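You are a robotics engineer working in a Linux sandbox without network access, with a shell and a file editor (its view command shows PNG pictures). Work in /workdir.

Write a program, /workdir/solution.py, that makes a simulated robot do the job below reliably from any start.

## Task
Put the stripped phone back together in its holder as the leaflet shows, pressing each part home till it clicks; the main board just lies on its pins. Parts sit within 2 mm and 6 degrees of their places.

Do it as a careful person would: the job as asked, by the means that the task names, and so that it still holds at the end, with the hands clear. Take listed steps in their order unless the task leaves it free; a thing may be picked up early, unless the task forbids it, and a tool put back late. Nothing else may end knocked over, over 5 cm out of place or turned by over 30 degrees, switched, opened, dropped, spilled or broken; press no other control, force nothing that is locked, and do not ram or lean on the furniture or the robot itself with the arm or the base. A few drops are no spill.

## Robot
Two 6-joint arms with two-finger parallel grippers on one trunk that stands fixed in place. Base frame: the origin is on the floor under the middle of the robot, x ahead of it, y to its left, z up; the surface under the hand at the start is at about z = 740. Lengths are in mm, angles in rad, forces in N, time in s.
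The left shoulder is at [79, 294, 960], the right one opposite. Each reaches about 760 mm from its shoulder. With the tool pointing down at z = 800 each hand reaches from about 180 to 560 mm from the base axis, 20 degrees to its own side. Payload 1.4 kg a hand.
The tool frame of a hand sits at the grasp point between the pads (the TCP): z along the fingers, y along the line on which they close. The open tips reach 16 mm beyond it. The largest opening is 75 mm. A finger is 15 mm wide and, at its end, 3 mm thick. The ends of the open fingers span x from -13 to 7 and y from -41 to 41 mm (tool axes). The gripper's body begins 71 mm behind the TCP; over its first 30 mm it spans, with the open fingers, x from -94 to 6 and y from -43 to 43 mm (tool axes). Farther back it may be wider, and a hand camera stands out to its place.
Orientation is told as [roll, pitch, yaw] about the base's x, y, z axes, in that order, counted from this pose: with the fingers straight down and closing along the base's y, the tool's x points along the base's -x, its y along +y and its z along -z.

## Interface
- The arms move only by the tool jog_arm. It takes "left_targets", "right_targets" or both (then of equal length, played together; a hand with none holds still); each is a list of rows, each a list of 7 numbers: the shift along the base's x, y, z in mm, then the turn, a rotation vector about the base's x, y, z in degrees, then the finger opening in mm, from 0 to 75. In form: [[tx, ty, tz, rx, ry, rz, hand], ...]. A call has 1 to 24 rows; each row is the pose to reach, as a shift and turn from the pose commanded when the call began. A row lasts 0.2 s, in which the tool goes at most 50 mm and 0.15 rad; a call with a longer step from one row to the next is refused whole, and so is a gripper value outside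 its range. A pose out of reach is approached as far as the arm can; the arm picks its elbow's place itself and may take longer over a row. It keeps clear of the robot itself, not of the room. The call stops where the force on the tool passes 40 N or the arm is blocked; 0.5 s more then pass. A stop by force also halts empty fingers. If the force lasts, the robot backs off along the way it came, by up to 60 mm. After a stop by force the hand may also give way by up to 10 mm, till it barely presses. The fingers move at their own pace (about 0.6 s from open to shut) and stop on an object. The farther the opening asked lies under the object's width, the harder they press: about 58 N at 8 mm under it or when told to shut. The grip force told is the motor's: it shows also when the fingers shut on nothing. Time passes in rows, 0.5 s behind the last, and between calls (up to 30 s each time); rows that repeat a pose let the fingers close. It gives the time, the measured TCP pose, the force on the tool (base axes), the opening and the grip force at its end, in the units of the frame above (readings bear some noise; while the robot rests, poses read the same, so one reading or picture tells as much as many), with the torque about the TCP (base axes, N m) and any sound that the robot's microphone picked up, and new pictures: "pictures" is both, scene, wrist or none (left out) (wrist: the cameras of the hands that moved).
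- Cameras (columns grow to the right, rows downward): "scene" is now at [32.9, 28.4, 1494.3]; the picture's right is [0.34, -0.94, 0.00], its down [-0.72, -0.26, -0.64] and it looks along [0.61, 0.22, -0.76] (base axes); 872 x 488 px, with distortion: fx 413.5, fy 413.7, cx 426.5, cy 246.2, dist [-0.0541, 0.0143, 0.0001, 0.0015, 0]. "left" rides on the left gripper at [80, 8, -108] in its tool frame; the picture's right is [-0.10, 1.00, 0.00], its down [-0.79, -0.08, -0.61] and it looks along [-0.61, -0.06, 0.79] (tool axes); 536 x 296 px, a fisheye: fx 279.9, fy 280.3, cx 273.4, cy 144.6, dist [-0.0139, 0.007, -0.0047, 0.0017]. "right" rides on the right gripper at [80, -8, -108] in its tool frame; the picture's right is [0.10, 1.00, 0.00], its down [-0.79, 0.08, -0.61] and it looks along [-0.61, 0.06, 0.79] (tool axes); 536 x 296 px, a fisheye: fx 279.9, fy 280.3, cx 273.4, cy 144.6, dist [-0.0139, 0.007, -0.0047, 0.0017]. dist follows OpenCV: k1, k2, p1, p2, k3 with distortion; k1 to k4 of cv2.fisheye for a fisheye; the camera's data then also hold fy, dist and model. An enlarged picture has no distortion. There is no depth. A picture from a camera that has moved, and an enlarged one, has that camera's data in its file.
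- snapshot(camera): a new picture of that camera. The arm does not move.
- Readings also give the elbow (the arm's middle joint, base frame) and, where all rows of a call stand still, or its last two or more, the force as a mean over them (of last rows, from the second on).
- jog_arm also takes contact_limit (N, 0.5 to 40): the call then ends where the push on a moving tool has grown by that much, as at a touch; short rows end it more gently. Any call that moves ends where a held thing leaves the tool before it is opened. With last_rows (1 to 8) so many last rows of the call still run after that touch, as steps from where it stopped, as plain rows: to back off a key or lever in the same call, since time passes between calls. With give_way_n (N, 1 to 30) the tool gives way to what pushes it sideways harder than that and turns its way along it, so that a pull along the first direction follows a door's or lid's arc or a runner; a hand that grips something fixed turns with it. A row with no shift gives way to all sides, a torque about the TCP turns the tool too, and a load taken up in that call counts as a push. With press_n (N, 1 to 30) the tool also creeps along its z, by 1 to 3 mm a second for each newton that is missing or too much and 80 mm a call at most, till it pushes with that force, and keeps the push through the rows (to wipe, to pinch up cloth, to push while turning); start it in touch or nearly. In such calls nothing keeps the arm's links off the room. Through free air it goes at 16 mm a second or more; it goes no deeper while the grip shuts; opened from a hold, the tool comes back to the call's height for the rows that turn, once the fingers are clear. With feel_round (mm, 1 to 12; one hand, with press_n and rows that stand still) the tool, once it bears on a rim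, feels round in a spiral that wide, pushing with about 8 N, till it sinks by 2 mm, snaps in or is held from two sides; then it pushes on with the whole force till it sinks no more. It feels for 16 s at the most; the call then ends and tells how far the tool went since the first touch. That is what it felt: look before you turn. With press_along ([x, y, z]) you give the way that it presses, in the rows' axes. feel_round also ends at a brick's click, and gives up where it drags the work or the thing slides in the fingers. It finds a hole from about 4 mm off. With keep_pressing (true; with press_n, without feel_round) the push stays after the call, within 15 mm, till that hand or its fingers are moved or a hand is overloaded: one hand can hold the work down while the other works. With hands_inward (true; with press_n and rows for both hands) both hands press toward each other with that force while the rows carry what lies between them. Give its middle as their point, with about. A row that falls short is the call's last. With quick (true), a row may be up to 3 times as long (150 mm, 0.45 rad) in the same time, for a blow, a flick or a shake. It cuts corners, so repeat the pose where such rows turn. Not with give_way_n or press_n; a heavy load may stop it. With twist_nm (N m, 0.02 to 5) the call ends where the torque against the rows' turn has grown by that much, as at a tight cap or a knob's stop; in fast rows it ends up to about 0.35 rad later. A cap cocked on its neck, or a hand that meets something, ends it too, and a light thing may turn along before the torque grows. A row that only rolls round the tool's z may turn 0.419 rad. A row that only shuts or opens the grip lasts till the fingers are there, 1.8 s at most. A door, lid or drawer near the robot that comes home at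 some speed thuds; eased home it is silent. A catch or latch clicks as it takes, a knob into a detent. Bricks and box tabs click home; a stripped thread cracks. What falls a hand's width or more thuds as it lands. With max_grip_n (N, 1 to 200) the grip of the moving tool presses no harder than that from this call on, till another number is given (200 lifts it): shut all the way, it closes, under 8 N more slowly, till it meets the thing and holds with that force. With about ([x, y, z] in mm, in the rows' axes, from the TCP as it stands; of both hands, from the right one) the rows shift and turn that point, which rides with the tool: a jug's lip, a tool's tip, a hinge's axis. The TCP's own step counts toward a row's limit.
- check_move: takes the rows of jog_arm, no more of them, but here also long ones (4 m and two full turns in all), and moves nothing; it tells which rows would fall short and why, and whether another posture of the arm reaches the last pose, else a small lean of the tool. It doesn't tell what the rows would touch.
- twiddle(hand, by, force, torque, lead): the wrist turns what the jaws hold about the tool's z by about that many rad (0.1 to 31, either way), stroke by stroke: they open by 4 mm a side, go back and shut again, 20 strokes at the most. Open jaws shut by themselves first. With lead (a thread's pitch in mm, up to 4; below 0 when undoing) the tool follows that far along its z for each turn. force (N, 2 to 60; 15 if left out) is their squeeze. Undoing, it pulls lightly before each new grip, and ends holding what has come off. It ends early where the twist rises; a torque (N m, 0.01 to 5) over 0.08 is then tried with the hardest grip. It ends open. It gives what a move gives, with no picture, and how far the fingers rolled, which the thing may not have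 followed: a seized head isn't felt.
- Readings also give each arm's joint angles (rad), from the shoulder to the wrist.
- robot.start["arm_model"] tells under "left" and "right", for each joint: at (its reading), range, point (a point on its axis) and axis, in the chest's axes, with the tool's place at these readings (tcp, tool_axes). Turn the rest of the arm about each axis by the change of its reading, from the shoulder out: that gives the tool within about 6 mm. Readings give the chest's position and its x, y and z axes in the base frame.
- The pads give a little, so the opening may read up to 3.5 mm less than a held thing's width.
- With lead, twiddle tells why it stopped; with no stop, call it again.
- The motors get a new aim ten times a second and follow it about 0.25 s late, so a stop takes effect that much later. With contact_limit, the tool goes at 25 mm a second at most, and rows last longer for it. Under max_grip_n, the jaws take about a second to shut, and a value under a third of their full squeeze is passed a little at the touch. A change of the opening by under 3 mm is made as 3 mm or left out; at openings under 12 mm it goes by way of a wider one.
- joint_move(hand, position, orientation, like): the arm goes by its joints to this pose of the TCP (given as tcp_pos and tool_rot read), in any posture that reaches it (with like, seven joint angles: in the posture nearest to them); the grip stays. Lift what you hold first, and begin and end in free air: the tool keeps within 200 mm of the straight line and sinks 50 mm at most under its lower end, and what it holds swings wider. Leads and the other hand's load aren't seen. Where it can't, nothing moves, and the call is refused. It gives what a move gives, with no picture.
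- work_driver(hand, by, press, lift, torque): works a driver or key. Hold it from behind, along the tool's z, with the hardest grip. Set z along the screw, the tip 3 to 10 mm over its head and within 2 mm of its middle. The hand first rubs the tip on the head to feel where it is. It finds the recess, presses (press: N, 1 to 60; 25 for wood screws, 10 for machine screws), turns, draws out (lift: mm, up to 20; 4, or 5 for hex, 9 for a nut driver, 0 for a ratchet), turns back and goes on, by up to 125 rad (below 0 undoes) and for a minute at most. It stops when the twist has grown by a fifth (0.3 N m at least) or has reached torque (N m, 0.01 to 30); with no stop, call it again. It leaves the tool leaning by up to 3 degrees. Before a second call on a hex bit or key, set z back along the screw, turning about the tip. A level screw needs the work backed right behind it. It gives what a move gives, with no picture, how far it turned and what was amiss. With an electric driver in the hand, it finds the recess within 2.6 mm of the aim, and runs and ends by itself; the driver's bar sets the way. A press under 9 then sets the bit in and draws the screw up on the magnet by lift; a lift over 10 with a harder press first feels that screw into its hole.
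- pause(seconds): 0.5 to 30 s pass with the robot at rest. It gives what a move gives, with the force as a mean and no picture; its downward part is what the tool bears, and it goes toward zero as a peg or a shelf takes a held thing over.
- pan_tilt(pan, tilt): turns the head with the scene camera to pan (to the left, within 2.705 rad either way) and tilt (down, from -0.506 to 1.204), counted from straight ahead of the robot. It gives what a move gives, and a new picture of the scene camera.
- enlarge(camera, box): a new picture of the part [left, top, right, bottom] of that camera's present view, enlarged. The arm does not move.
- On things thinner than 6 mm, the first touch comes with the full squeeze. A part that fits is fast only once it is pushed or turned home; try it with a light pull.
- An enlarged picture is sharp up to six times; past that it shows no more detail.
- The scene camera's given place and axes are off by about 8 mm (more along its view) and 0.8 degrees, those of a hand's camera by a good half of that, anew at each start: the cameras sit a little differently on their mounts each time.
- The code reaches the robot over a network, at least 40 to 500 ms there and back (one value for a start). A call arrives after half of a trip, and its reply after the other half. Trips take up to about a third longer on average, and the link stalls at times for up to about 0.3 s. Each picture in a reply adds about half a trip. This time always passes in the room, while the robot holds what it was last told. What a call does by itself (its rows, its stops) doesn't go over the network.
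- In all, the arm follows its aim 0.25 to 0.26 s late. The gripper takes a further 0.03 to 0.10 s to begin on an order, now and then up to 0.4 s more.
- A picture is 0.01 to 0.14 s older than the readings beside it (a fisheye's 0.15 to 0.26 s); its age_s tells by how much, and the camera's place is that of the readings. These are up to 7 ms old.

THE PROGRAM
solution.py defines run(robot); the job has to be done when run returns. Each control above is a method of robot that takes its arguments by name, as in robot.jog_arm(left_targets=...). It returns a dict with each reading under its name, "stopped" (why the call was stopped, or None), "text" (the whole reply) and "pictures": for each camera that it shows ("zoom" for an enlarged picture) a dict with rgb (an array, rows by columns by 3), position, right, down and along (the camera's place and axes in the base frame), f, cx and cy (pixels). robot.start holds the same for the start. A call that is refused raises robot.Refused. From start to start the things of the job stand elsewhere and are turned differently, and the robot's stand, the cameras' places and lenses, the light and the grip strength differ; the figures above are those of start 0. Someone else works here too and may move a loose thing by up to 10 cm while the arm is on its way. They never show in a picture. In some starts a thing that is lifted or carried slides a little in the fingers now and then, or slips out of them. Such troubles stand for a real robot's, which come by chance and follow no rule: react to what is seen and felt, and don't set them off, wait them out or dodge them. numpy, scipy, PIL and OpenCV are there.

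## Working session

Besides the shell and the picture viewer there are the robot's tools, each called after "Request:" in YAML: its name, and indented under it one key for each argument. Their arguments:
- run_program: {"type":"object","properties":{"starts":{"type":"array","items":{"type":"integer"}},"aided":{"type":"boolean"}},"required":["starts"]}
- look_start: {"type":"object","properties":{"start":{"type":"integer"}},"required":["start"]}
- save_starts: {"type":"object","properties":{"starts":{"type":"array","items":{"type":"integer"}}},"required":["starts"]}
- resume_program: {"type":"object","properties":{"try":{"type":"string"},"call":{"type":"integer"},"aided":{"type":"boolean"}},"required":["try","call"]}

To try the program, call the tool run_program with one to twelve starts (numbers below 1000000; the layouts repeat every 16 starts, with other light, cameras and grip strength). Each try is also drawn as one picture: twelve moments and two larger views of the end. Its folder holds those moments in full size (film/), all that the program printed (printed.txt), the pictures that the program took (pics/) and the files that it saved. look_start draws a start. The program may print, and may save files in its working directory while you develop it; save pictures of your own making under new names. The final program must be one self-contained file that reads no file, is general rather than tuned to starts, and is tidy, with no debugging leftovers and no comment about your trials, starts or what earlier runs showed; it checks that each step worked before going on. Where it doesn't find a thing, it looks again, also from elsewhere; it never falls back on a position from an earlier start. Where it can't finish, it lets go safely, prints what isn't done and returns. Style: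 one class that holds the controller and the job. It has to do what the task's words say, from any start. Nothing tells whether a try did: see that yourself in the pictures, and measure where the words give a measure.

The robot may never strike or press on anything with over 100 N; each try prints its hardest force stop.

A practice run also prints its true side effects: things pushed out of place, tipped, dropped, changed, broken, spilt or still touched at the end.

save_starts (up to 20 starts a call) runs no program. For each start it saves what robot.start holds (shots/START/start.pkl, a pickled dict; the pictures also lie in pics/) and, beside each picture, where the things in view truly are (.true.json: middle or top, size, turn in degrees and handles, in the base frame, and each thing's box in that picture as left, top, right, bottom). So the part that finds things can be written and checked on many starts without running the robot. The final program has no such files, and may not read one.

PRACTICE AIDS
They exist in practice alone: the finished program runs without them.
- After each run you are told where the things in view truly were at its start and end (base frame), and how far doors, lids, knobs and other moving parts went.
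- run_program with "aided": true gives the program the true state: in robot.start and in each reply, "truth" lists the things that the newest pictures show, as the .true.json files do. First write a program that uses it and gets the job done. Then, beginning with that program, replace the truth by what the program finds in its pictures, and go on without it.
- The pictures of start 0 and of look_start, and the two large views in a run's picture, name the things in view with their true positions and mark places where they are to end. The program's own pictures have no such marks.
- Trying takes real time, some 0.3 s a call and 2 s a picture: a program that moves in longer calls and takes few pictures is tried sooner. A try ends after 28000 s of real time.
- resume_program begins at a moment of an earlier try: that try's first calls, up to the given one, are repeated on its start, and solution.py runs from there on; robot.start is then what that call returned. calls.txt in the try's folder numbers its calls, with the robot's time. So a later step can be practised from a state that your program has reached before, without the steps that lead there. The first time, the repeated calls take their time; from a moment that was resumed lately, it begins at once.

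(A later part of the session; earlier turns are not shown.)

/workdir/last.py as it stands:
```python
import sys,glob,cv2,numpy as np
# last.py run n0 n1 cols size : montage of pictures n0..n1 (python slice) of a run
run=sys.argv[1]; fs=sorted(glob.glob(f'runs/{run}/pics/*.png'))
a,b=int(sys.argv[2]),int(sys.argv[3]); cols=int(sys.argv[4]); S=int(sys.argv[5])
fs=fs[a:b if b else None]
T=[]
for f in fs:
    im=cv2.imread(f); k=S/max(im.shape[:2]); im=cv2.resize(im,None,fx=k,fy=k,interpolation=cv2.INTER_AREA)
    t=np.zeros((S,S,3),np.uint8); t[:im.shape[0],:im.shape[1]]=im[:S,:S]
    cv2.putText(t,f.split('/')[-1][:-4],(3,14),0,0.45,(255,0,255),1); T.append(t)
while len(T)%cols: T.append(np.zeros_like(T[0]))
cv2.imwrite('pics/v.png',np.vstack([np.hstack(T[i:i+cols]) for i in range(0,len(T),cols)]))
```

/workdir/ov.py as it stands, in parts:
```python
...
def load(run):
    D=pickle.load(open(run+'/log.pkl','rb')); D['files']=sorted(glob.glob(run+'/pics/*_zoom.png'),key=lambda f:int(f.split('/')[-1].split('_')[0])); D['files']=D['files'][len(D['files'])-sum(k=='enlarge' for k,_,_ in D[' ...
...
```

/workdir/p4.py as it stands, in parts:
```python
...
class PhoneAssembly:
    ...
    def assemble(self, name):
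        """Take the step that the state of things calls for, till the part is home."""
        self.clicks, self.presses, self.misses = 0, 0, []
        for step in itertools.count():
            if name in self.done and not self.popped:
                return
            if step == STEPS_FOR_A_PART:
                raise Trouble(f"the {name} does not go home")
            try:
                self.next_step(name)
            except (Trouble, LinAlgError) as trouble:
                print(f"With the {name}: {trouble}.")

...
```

View /workdir/pics/v110.png

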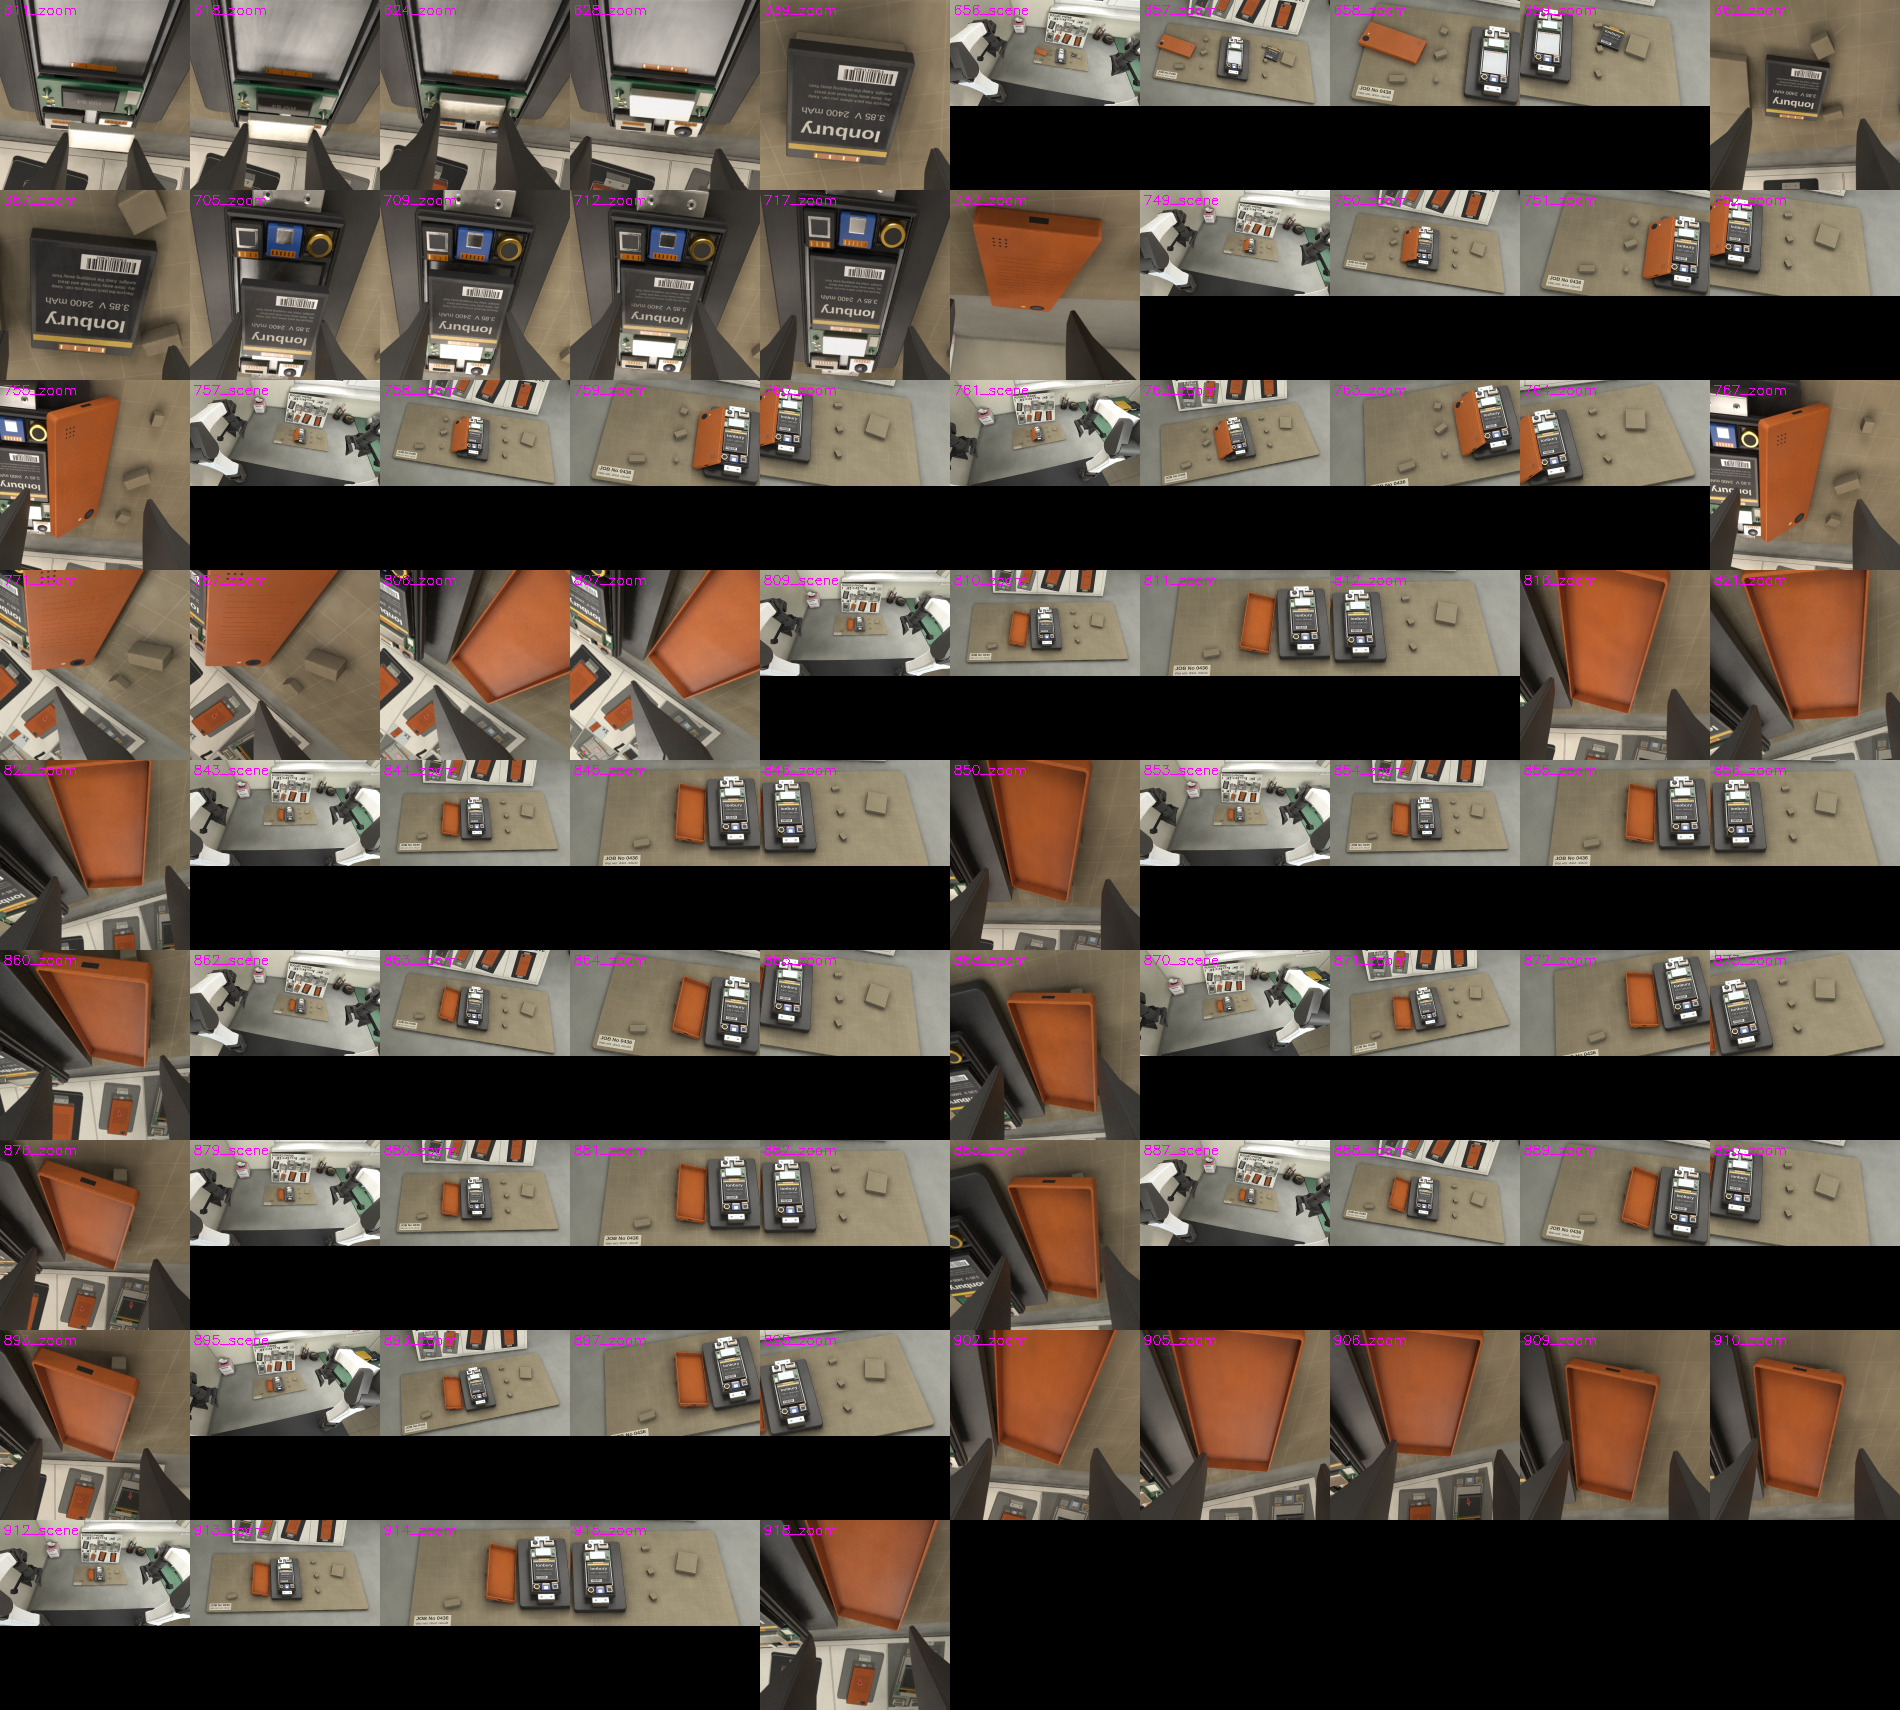

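View /workdir/pics/v114.png

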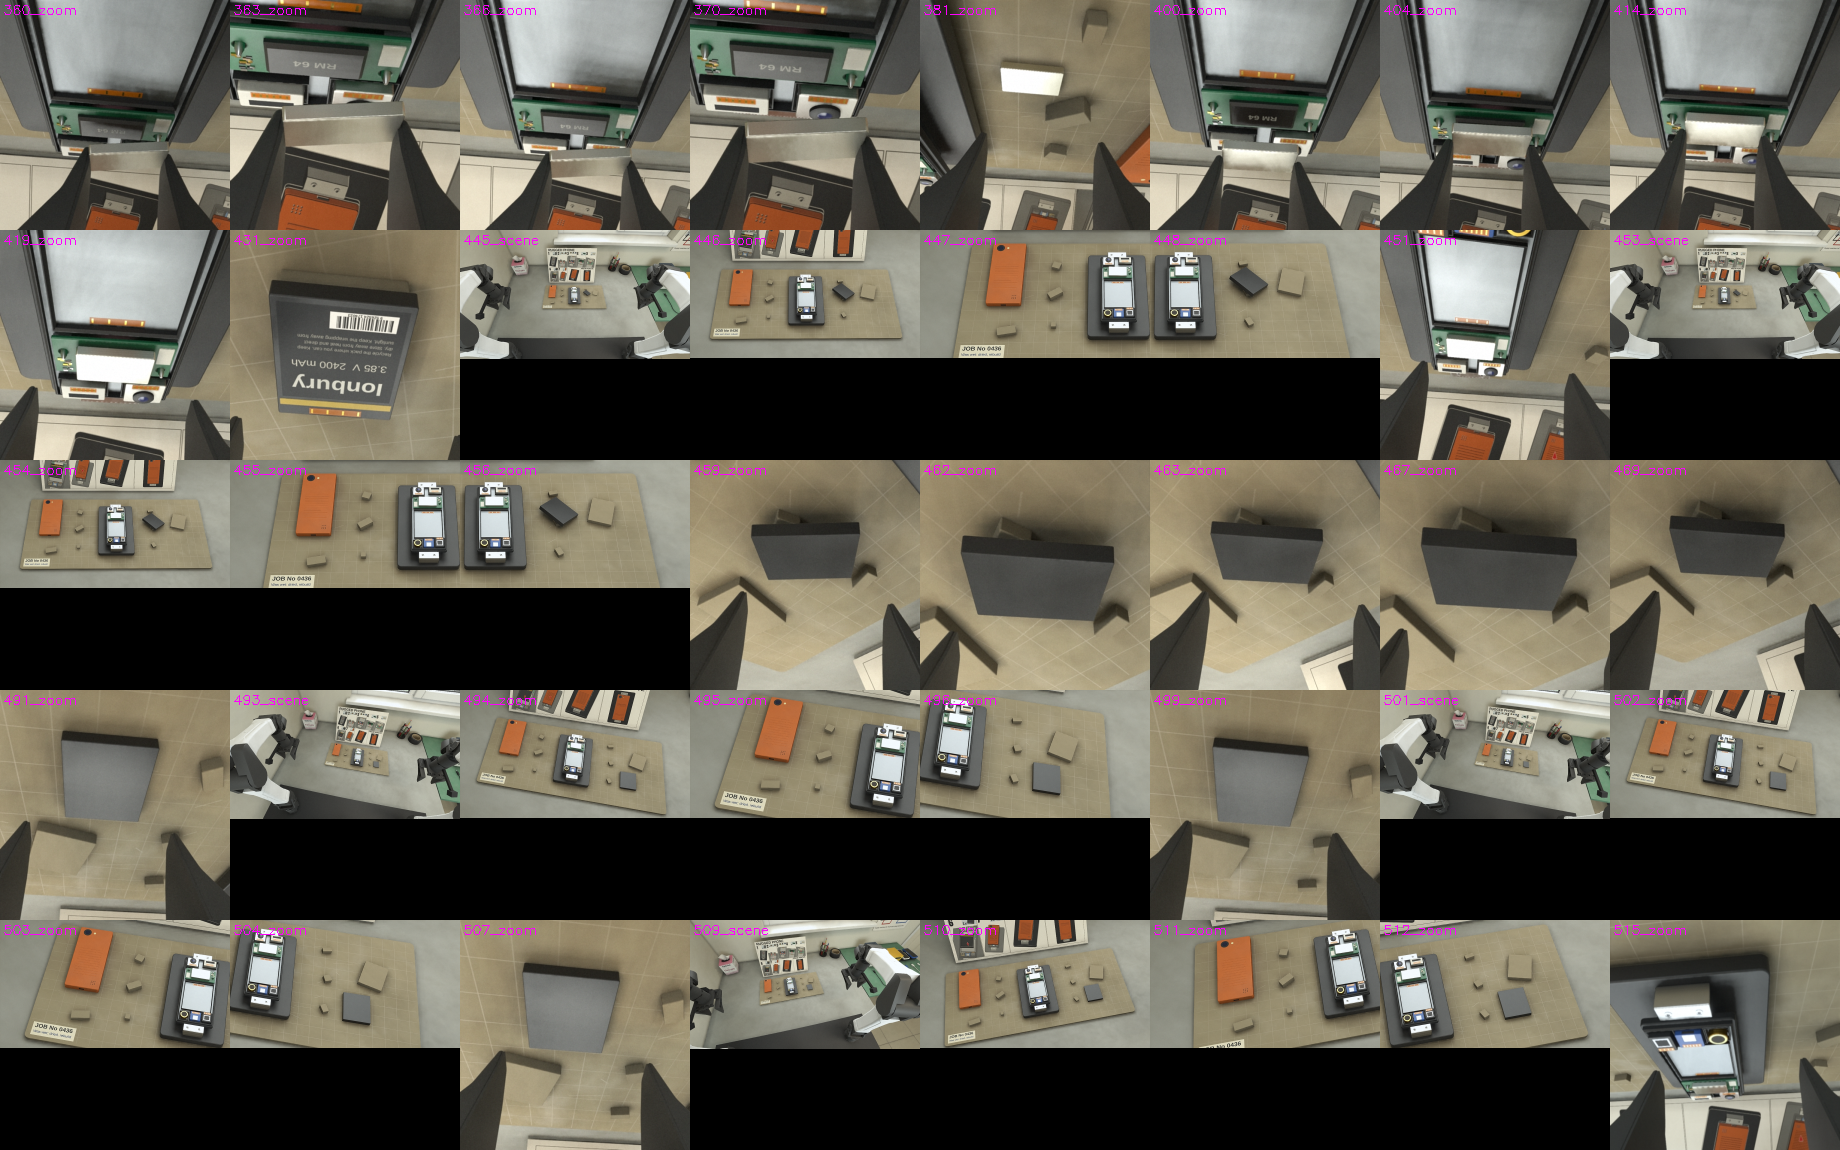

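```bash
cd /workdir; for d in runs/0[234]*; do f=$d/printed.txt; [ -f $d/notes.txt ] && f=$d/notes.txt; s=$(grep -h "slipped out\|Given up" $f 2>/dev/null | sed 's/With the //; s/: it has slipped out of the fingers.//' | tr '\n' ';'); [ -n "$s" ] && echo "$d: $s"; done; ls -d runs/0[234]* | wc -l
```

```text
runs/021_start1: Given up: the shield does not go home. Not fitted: shield, battery, back cover.;
runs/022_start0: Given up: the motor does not go home. Not fitted: motor, loudspeaker, main board, shield, battery, back cover.;
runs/022_start14: shield;Given up: the shield does not go home. Not fitted: shield, battery, back cover.;
runs/022_start15: Given up: the motor does not go home. Not fitted: motor, loudspeaker, main board, shield, battery, back cover.;
runs/022_start4: Given up: the main board does not go home. Not fitted: main board, shield, battery, back cover.;
runs/022_start8: Given up: the motor does not go home. Not fitted: motor, loudspeaker, main board, shield, battery, back cover.;
runs/024_start16: Given up: the motor does not go home. Not fitted: motor, loudspeaker, main board, shield, battery, back cover.;
runs/024_start17: earpiece;Given up: the earpiece does not go home. Not fitted: earpiece, camera, charging port, motor, loudspeaker, main board, shield, battery, back cover.;
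runs/024_start24: earpiece;Given up: the earpiece does not go home. Not fitted: earpiece, camera, charging port, motor, loudspeaker, main board, shield, battery, back cover.;
runs/024_start29: Given up: the motor does not go home. Not fitted: motor, loudspeaker, main board, shield, battery, back cover.;
runs/024_start31: shield;Given up: the shield does not go home. Not fitted: shield, battery, back cover.;
runs/026_start46: shield;Given up: the shield does not go home. Not fitted: shield, battery, back cover.;
runs/026_start49: shield;
runs/026_start50: Given up: the loudspeaker does not go home. Not fitted: loudspeaker, main board, shield, battery, back cover.;
runs/026_start51: Given up: the main board does not go home. Not fitted: main board, shield, battery, back cover.;
runs/027_start61: back cover;
runs/031_start66: Given up: the charging port does not go home. Not fitted: charging port, motor, loudspeaker, main board, shield, battery, back cover.;
runs/031_start67: Given up: the shield does not go home. Not fitted: shield, battery, back cover.;
runs/032_start70: shield;
runs/032_start71: shield;
runs/032_start74: back cover;
runs/033_start70: shield;Given up: the shield does not go home. Not fitted: shield, battery, back cover.;
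runs/033_start78: battery;
runs/033_start79: main board;back cover;
runs/036_start74: battery;
runs/039_start95: battery;
runs/040_start109: charging port;
runs/040_start110: main board;battery;back cover;back cover;Given up: the back cover does not go home. Not fitted: back cover.;
runs/040_start114: battery;Given up: the battery does not go home. Not fitted: battery, back cover.;
runs/040_start115: main board;battery;battery;
124
```

```bash
cd /workdir; ls runs/040_start114; sed -n 430,448p runs/040_start114/calls.txt | cut -c1-260; echo; for r in 032_start74 033_start78 033_start79 036_start74 039_start95; do echo == $r; [ -f runs/$r/notes.txt ] && grep -B7 -A3 "slipped out" runs/$r/notes.txt | cut -c1-220; done
```

```text
calls.txt
film
film.png
pics
printed.txt
solution.py
430 731.8 s jog_arm
431 733.1 s jog_arm
432 734.7 s jog_arm
433 740.2 s jog_arm
434 741.7 s jog_arm
435 742.9 s jog_arm
436 743.8 s jog_arm
437 746.1 s jog_arm
438 747.0 s jog_arm
439 748.6 s jog_arm
440 750.1 s jog_arm
441 755.6 s jog_arm
442 756.5 s jog_arm
443 756.7 s enlarge
444 762.1 s jog_arm
445 763.4 s pan_tilt
446 765.7 s enlarge
447 766.4 s enlarge
448 766.7 s enlarge

== 032_start74
== 033_start78
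[367 534s] PLAN battery right 0 10 0.25 from [184.8 28.8 -22.5 -0.0 -0.0 -15.0] to [0.0 -13.0 0.0 0.0 0.0 0.0] cpu 0.73
[370 538s]     fit#82 battery 1.00 370 [-0.2 -0.3 -1.4 -0.0 -0.3 -0.7] sd [0.04 0.25 0.33]
[374 542s]   lined 4 [-2.4 5.2 11.9 1.8 -0.1 0.3]
[389 557s]   lined 15 [0.5 0.4 -0.3 1.4 -0.8 0.3]
[391 562s]   gripped [(43.7, 4.6), (42.9, 17.6)] [0.5 0.7 -0.1 1.4 -0.8 0.3]
[391 562s] -- step battery
[392 565s] STOPPED stopped in row 6 (right hand): the held thing left the tool; the commanded pose is now the measured one [31.2, 12.9]
With the battery: it has slipped out of the fingers.
[392 565s] -- step battery
[394 567s] -- step battery
[397 572s]     fit#83 H 0.84 425 [0.6 -5.2 4.2 -0.0 0.5 -0.3] sd [0.15 0.92 1.3 ]
== 033_start79
[296 457s]     fit#62 main board 0.31 90 [-0.7 -2.2 0.9 -14.1 6.5 -1.0] sd [0.3  0.85 0.25]
[296 457s]     fit#63 main board 0.88 94 [0.0 0.0 -0.0 -0.0 0.0 0.0] sd [0.07 0.58 0.32]
[299 461s]   lined 3 [3.0 5.8 14.3 0.8 -1.9 -1.4]
[303 466s]   lined 4 [1.4 -0.3 0.6 -0.2 -0.6 -0.1]
[305 472s]   gripped [(47.4, 5.7), (47.0, 19.2)] [1.6 -0.2 0.7 -0.2 -0.6 -0.1]
[305 472s] -- step main board
[306 476s] STOPPED stopped in row 13 (left hand): the held thing left the tool; the commanded pose is now the measured one [8.1, 4.1]
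With the main board: it has slipped out of the fingers.
[306 476s] -- step main board
[308 478s] -- step main board
[313 487s]     fit#64 H 0.85 472 [0.7 -5.6 3.8 -0.1 -0.4 0.6] sd [0.06 0.84 1.22]
--
[584 961s] PLAN back cover left 0 26 0.61 from [-200.0 30.0 -30.5 0.0 -0.0 0.0] to [0.0 0.0 0.0 0.0 0.0 0.0] cpu 0.44
[588 972s]     fit#200 back cover 1.00 238 [-0.9 -3.7 -1.1 -0.1 0.2 -0.2] sd [0.03 0.19 0.13]
[588 972s]   lined 0 [1.2 8.0 19.2 2.2 -1.0 0.1]
[595 982s]   lined 7 [-0.3 -0.6 -0.8 1.1 3.6 0.7]
[597 987s]   gripped [(57.7, 4.5), (57.4, 20.2)] [-0.8 -0.9 -0.8 1.1 3.6 0.7]
[597 987s] -- step back cover
[598 989s] STOPPED stopped in row 6 (left hand): the held thing left the tool; the commanded pose is now the measured one [30.0, 11.8]
With the back cover: it has slipped out of the fingers.
[598 989s] -- step back cover
[600 991s] -- step back cover
[604 998s]     fit#201 H 0.76 534 [0.4 -8.1 5.3 -0.4 -0.2 0.6] sd [0.04 0.87 1.24]
== 036_start74
[395 567s] PLAN battery right 0 14 0.34 from [184.8 28.8 -22.5 0.0 0.0 -15.0] to [0.0 -13.0 0.0 0.0 0.0 0.0] cpu 0.72
[398 572s]     fit#72 battery 1.00 357 [2.8 1.4 -1.5 -0.2 -0.3 -1.0] sd [0.04 0.28 0.31]
[400 574s]   lined 2 [-3.1 6.8 20.5 2.1 1.8 -0.1]
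[405 579s]   lined 5 [-0.3 0.8 0.2 0.7 0.5 0.1]
[408 584s]   gripped [(44.2, 0.2), (43.0, 21.6)] [0.2 0.8 0.1 0.7 0.4 -0.0]
[408 584s] -- step battery
[409 587s] STOPPED stopped in row 7 (right hand): the held thing left the tool; the commanded pose is now the measured one [61.0, 11.2]
With the battery: it has slipped out of the fingers.
[409 587s] -- step battery
[411 588s] -- step battery
[414 594s]     fit#73 H 0.79 500 [2.1 -2.4 -1.5 0.0 -0.2 -0.1] sd [0.05 0.87 1.22]
== 039_start95
[471 741s] PLAN battery right 0 18 0.43 from [184.8 28.8 -22.5 -0.0 -0.0 -15.0] to [0.0 -13.0 0.0 0.0 0.0 0.0] cpu 0.83
[476 754s]     fit#103 battery 1.00 342 [2.4 -0.8 -1.6 -0.1 -0.3 -1.1] sd [0.02 0.3  0.29]
[479 757s]   lined 3 [-5.1 3.7 13.3 1.2 0.9 0.7]
[484 763s]   lined 5 [0.7 -0.6 -0.8 0.5 -0.4 0.5]
[487 769s]   gripped [(44.0, 0.1), (43.0, 21.9)] [0.3 -0.8 -0.8 0.5 -0.4 0.6]
[487 769s] -- step battery
[488 772s] STOPPED stopped in row 6 (right hand): the held thing left the tool; the commanded pose is now the measured one [12.4, 9.9]
With the battery: it has slipped out of the fingers.
[488 772s] -- step battery
[490 773s] -- step battery
[494 781s]     fit#104 H 0.87 493 [0.1 -7.1 4.5 0.1 0.4 0.2] sd [0.07 0.86 1.2 ]
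```

```bash
cd /workdir
cp p1.py p1_v10.py; cp p2.py p2_v10.py
cat ts.py | head -60; python3 - <<'E'
import pickle,numpy as np
s=pickle.load(open('shots/0/start.pkl','rb'))
print(np.array(s['arm_model']['right']['range']))
E
python3 last.py 033_start70 -60 -12 8 235
```

```text
# stock-taking and find on logged overviews with tiles
from cl import *
import solution as S
for run,D,v,H,P in overviews(sys.argv[1:]):
    v=mosaic(v,[view_of(loadpic(f)) for f in D['files'][1:3]])
    j=S.PhoneAssembly.__new__(S.PhoneAssembly); j.places={}; j.phone=S.HOLDER.model; j.vague=set(); j.pans=[0]; j.misses=[]
    t=time.time(); j.take_stock(v,H); t=time.time()-t
    def err(n,q):
        dy=np.degrees(yaw_of(inv(P[n])@q)); dy=(dy+90)%180-90 if n=='shield' else 0 if n=='motor' else dy
        return apart(q,P[n]),dy
    bad=[(n,err(n,j.places[n]) if n in j.places else None) for n in PARTS if n not in j.places or err(n,j.places[n])[0]>5 or abs(err(n,j.places[n])[1])>12]
    j.survey=lambda:(v,H); j.sharpened=lambda v,h:v; out=[]; j.bench=j.bench[:1]
    for n in list(PARTS)[:7]:
        keep=j.places.pop(n); j.misses=[pose(60,0,0)@keep]
        j.find(n); e=err(n,j.places[n]); out.append(n[:4]+('' if e[0]<10 and abs(e[1])<15 else f'(BAD {twist_of(j.places[n])[:3]} {e[1]:.0f})')); j.places[n]=keep
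    print(run[9:],f'{t:.0f}s',bad,*out,flush=True)
[[-2.58309  3.01942]
 [-1.53589  2.05949]
 [ 0.       0.     ]
 [ 0.03491  3.05433]
 [-1.53589  1.53589]
 [ 0.03491  3.10669]
 [-2.05949  2.05949]]
```

View /workdir/pics/v.png

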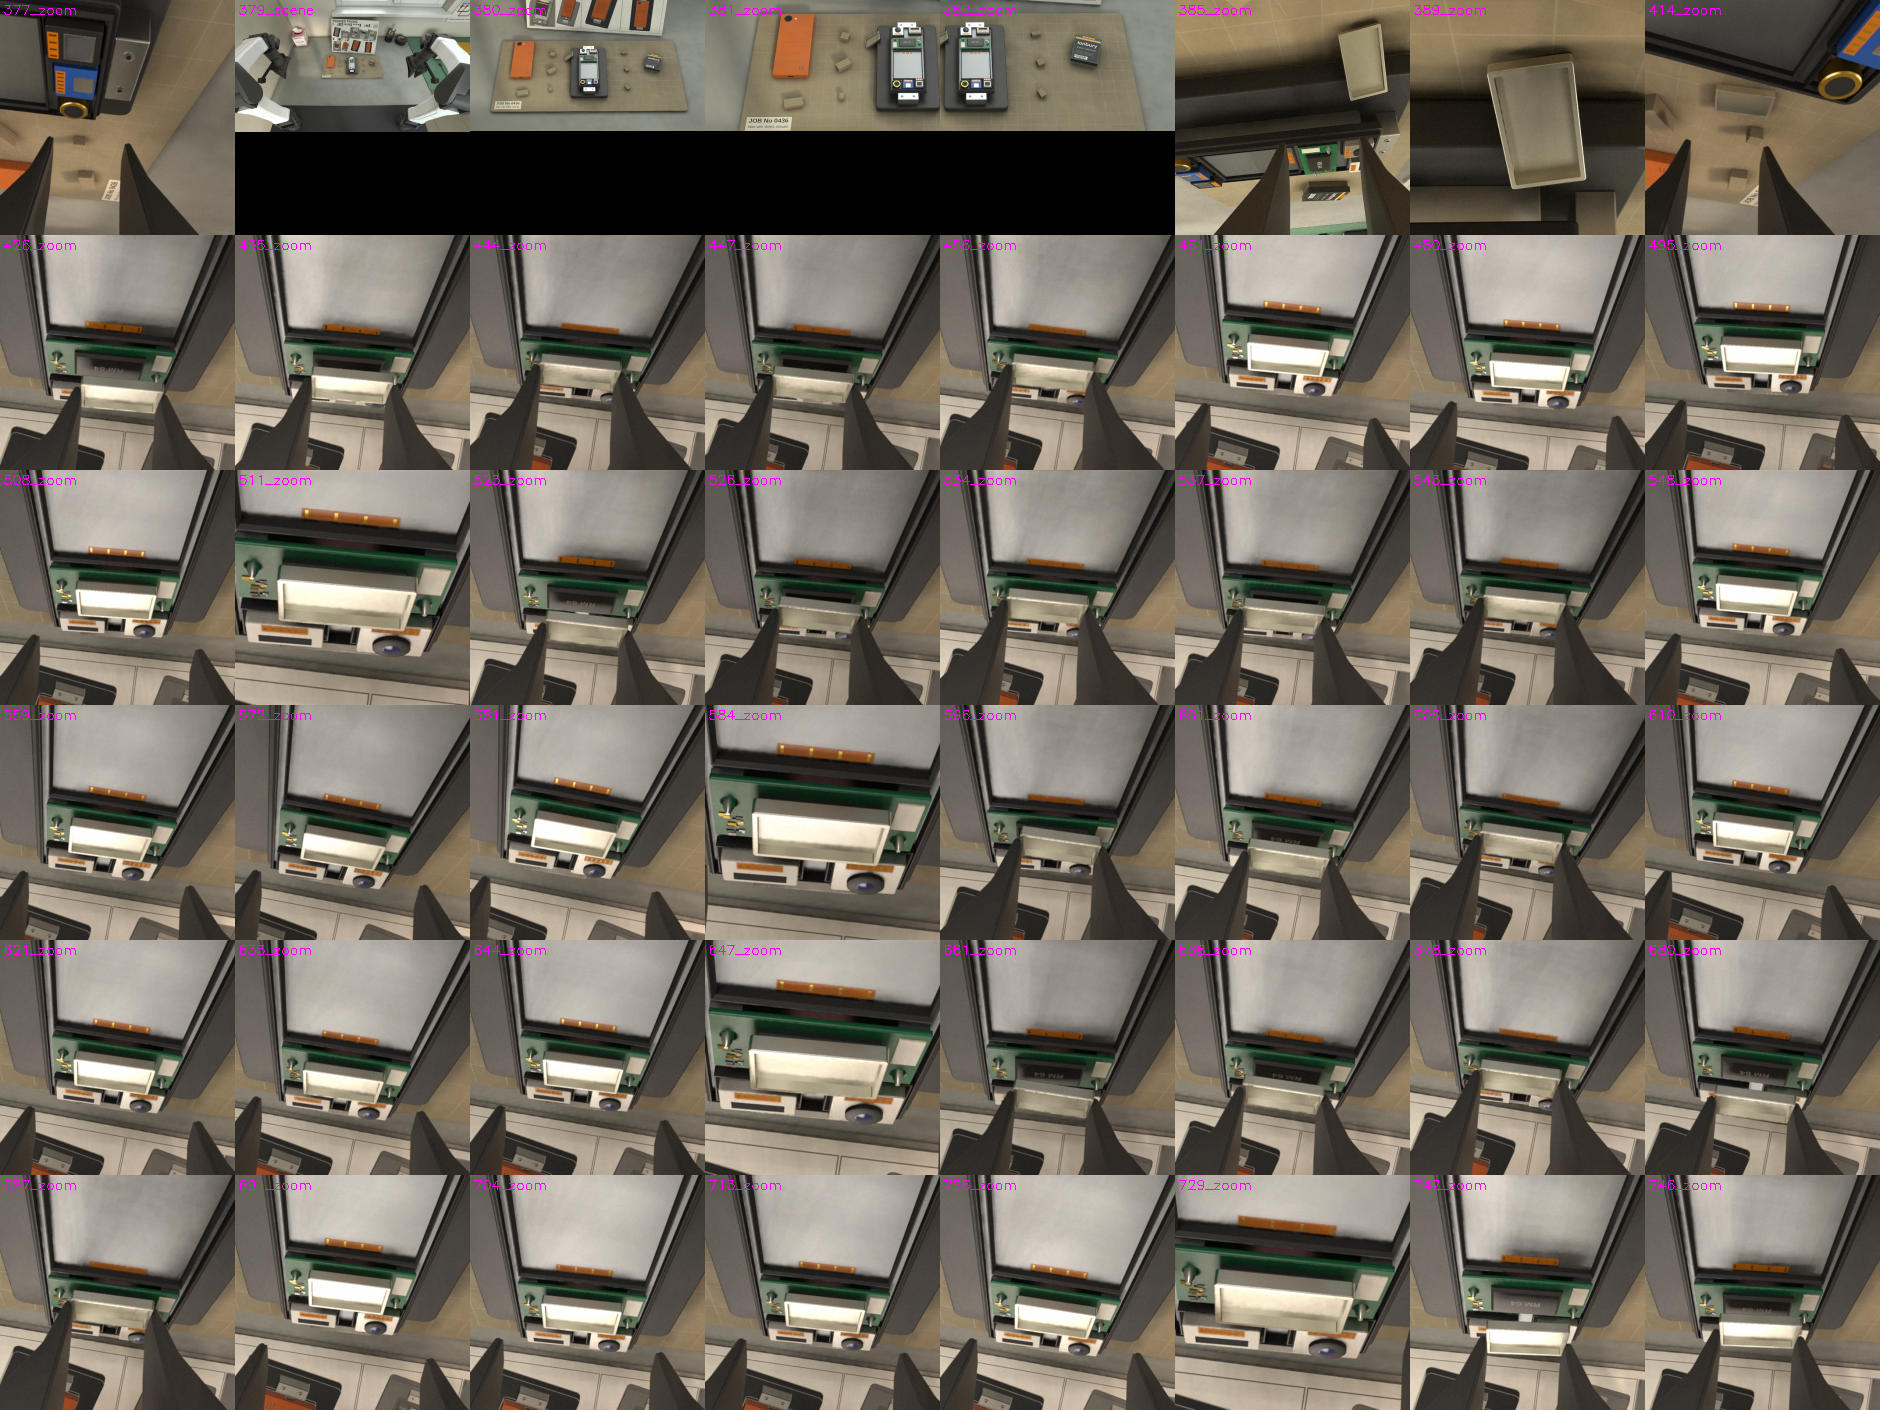

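```bash
cd /workdir; cat ed.py; cat cl.py | head -60; python3 - <<'E'
import cv2,numpy as np
a=cv2.imread('runs/040_start110/pics/909_zoom.png'); b=cv2.imread('runs/033_start70/pics/389_zoom.png'); c=cv2.imread('runs/040_start110/pics/755_zoom.png')
print(a.shape,b.shape)
cv2.imwrite('pics/v.png',np.hstack([a,b,c]))
E
```

```text
def sub(f,a,b):
    s=open(f).read(); assert s.count(a)==1,(f,a,s.count(a)); open(f,'w').write(s.replace(a,b))
def between(f,a,b,new):
    s=open(f).read(); i=s.index(a); k=s.index(b,i) if b else len(s); open(f,'w').write(s[:i]+new+s[k:])
# tones per material in the overviews, relative to the mat
from ov import *
import collections
NAMES={'main board':'main board','shield':'processor shield','camera':'camera unit','earpiece':'earpiece unit','charging port':'charging port unit','loudspeaker':'loudspeaker unit','motor':'vibration motor','battery':'slim battery','back cover':'back cover'}
def truth(D,call):
    T={}
    for k,kw,r in D['log'][:call]:
        for t in r.get('truth') or []: T[t['name']]=t
    return T
def true_places(T):
    fr=T['clamped phone frame']['centre'] if 'clamped phone frame' in T else None
    F=pose(530.3,fr[1] if fr else -25,776.5,-np.pi/2)
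    return {n:inv(F)@pose(*T[m]['centre'][:2],T[m]['foot_top_z'][0],np.radians(T[m]['yaw'])) for n,m in NAMES.items() if m in T}
def overviews(pattern):
    for run in sorted(sum((glob.glob('runs/'+p) for p in pattern),[])):
        D=load(run); f=D['fits'][0]; T=truth(D,f['call'])
        if len(T)<9: continue
        P=true_places(T)
        if abs(P['motor'][0,3]+105)>20: P={n:pose(x=-50)@p for n,p in P.items()}
        yield run,D,view_of(loadpic(D['files'][0])),f['place'],P
if __name__=='__main__':
    A=collections.defaultdict(list)
    for run,D,v,H,P in overviews(['022_*','024_*','025_*']):
        scene=[(PARTS[n].model,H@p) for n,p in P.items()]+[(HOLDER.model,H),(BENCH,H)]
        y,x=np.mgrid[140:420:1.5,60:820:1.5]; rays=np.c_[(np.c_[x.ravel(),y.ravel()]-v.centre)/v.f,np.ones(x.size)]
        met=render(scene,rays); seen=tones(pixels(v.rgb,np.dstack([x,y]))).reshape(-1,3)
        key=(met.pair*1000+met.material*10+(met.shade>0.3)).reshape(x.shape).astype(np.float32)
        core=(cv2.erode(key,np.ones((3,3)))==cv2.dilate(key,np.ones((3,3)))).ravel()
        mat=(met.pair==10)&(met.solid==0); cast=np.median(seen[mat],0)-TONES[0]
        A['cast'].append(cast); A['mat sd'].append(seen[mat&core].std(0))
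        A['table'].append(np.median(seen[(met.pair==10)&(met.solid==1)],0)-cast)
        for k in np.unique(key.ravel()[core]):
            s=core&(key.ravel()==k); k=int(k)
            if s.sum()>3 and 0<=k<10000: A[(list(P)+['holder'])[k//1000],MATERIALS[k%1000//10],k%10].append(np.median(seen[s]-met.tone[s],0)-cast)
    for k,a in A.items():
        if len(a)>8: print(*([k] if isinstance(k,str) else k),len(a),np.mean(a,0),np.std(a,0),np.min(a,0)[0].round(2),np.max(a,0)[0].round(2))
    print(TONES[0])
(536, 536, 3) (536, 536, 3)
```

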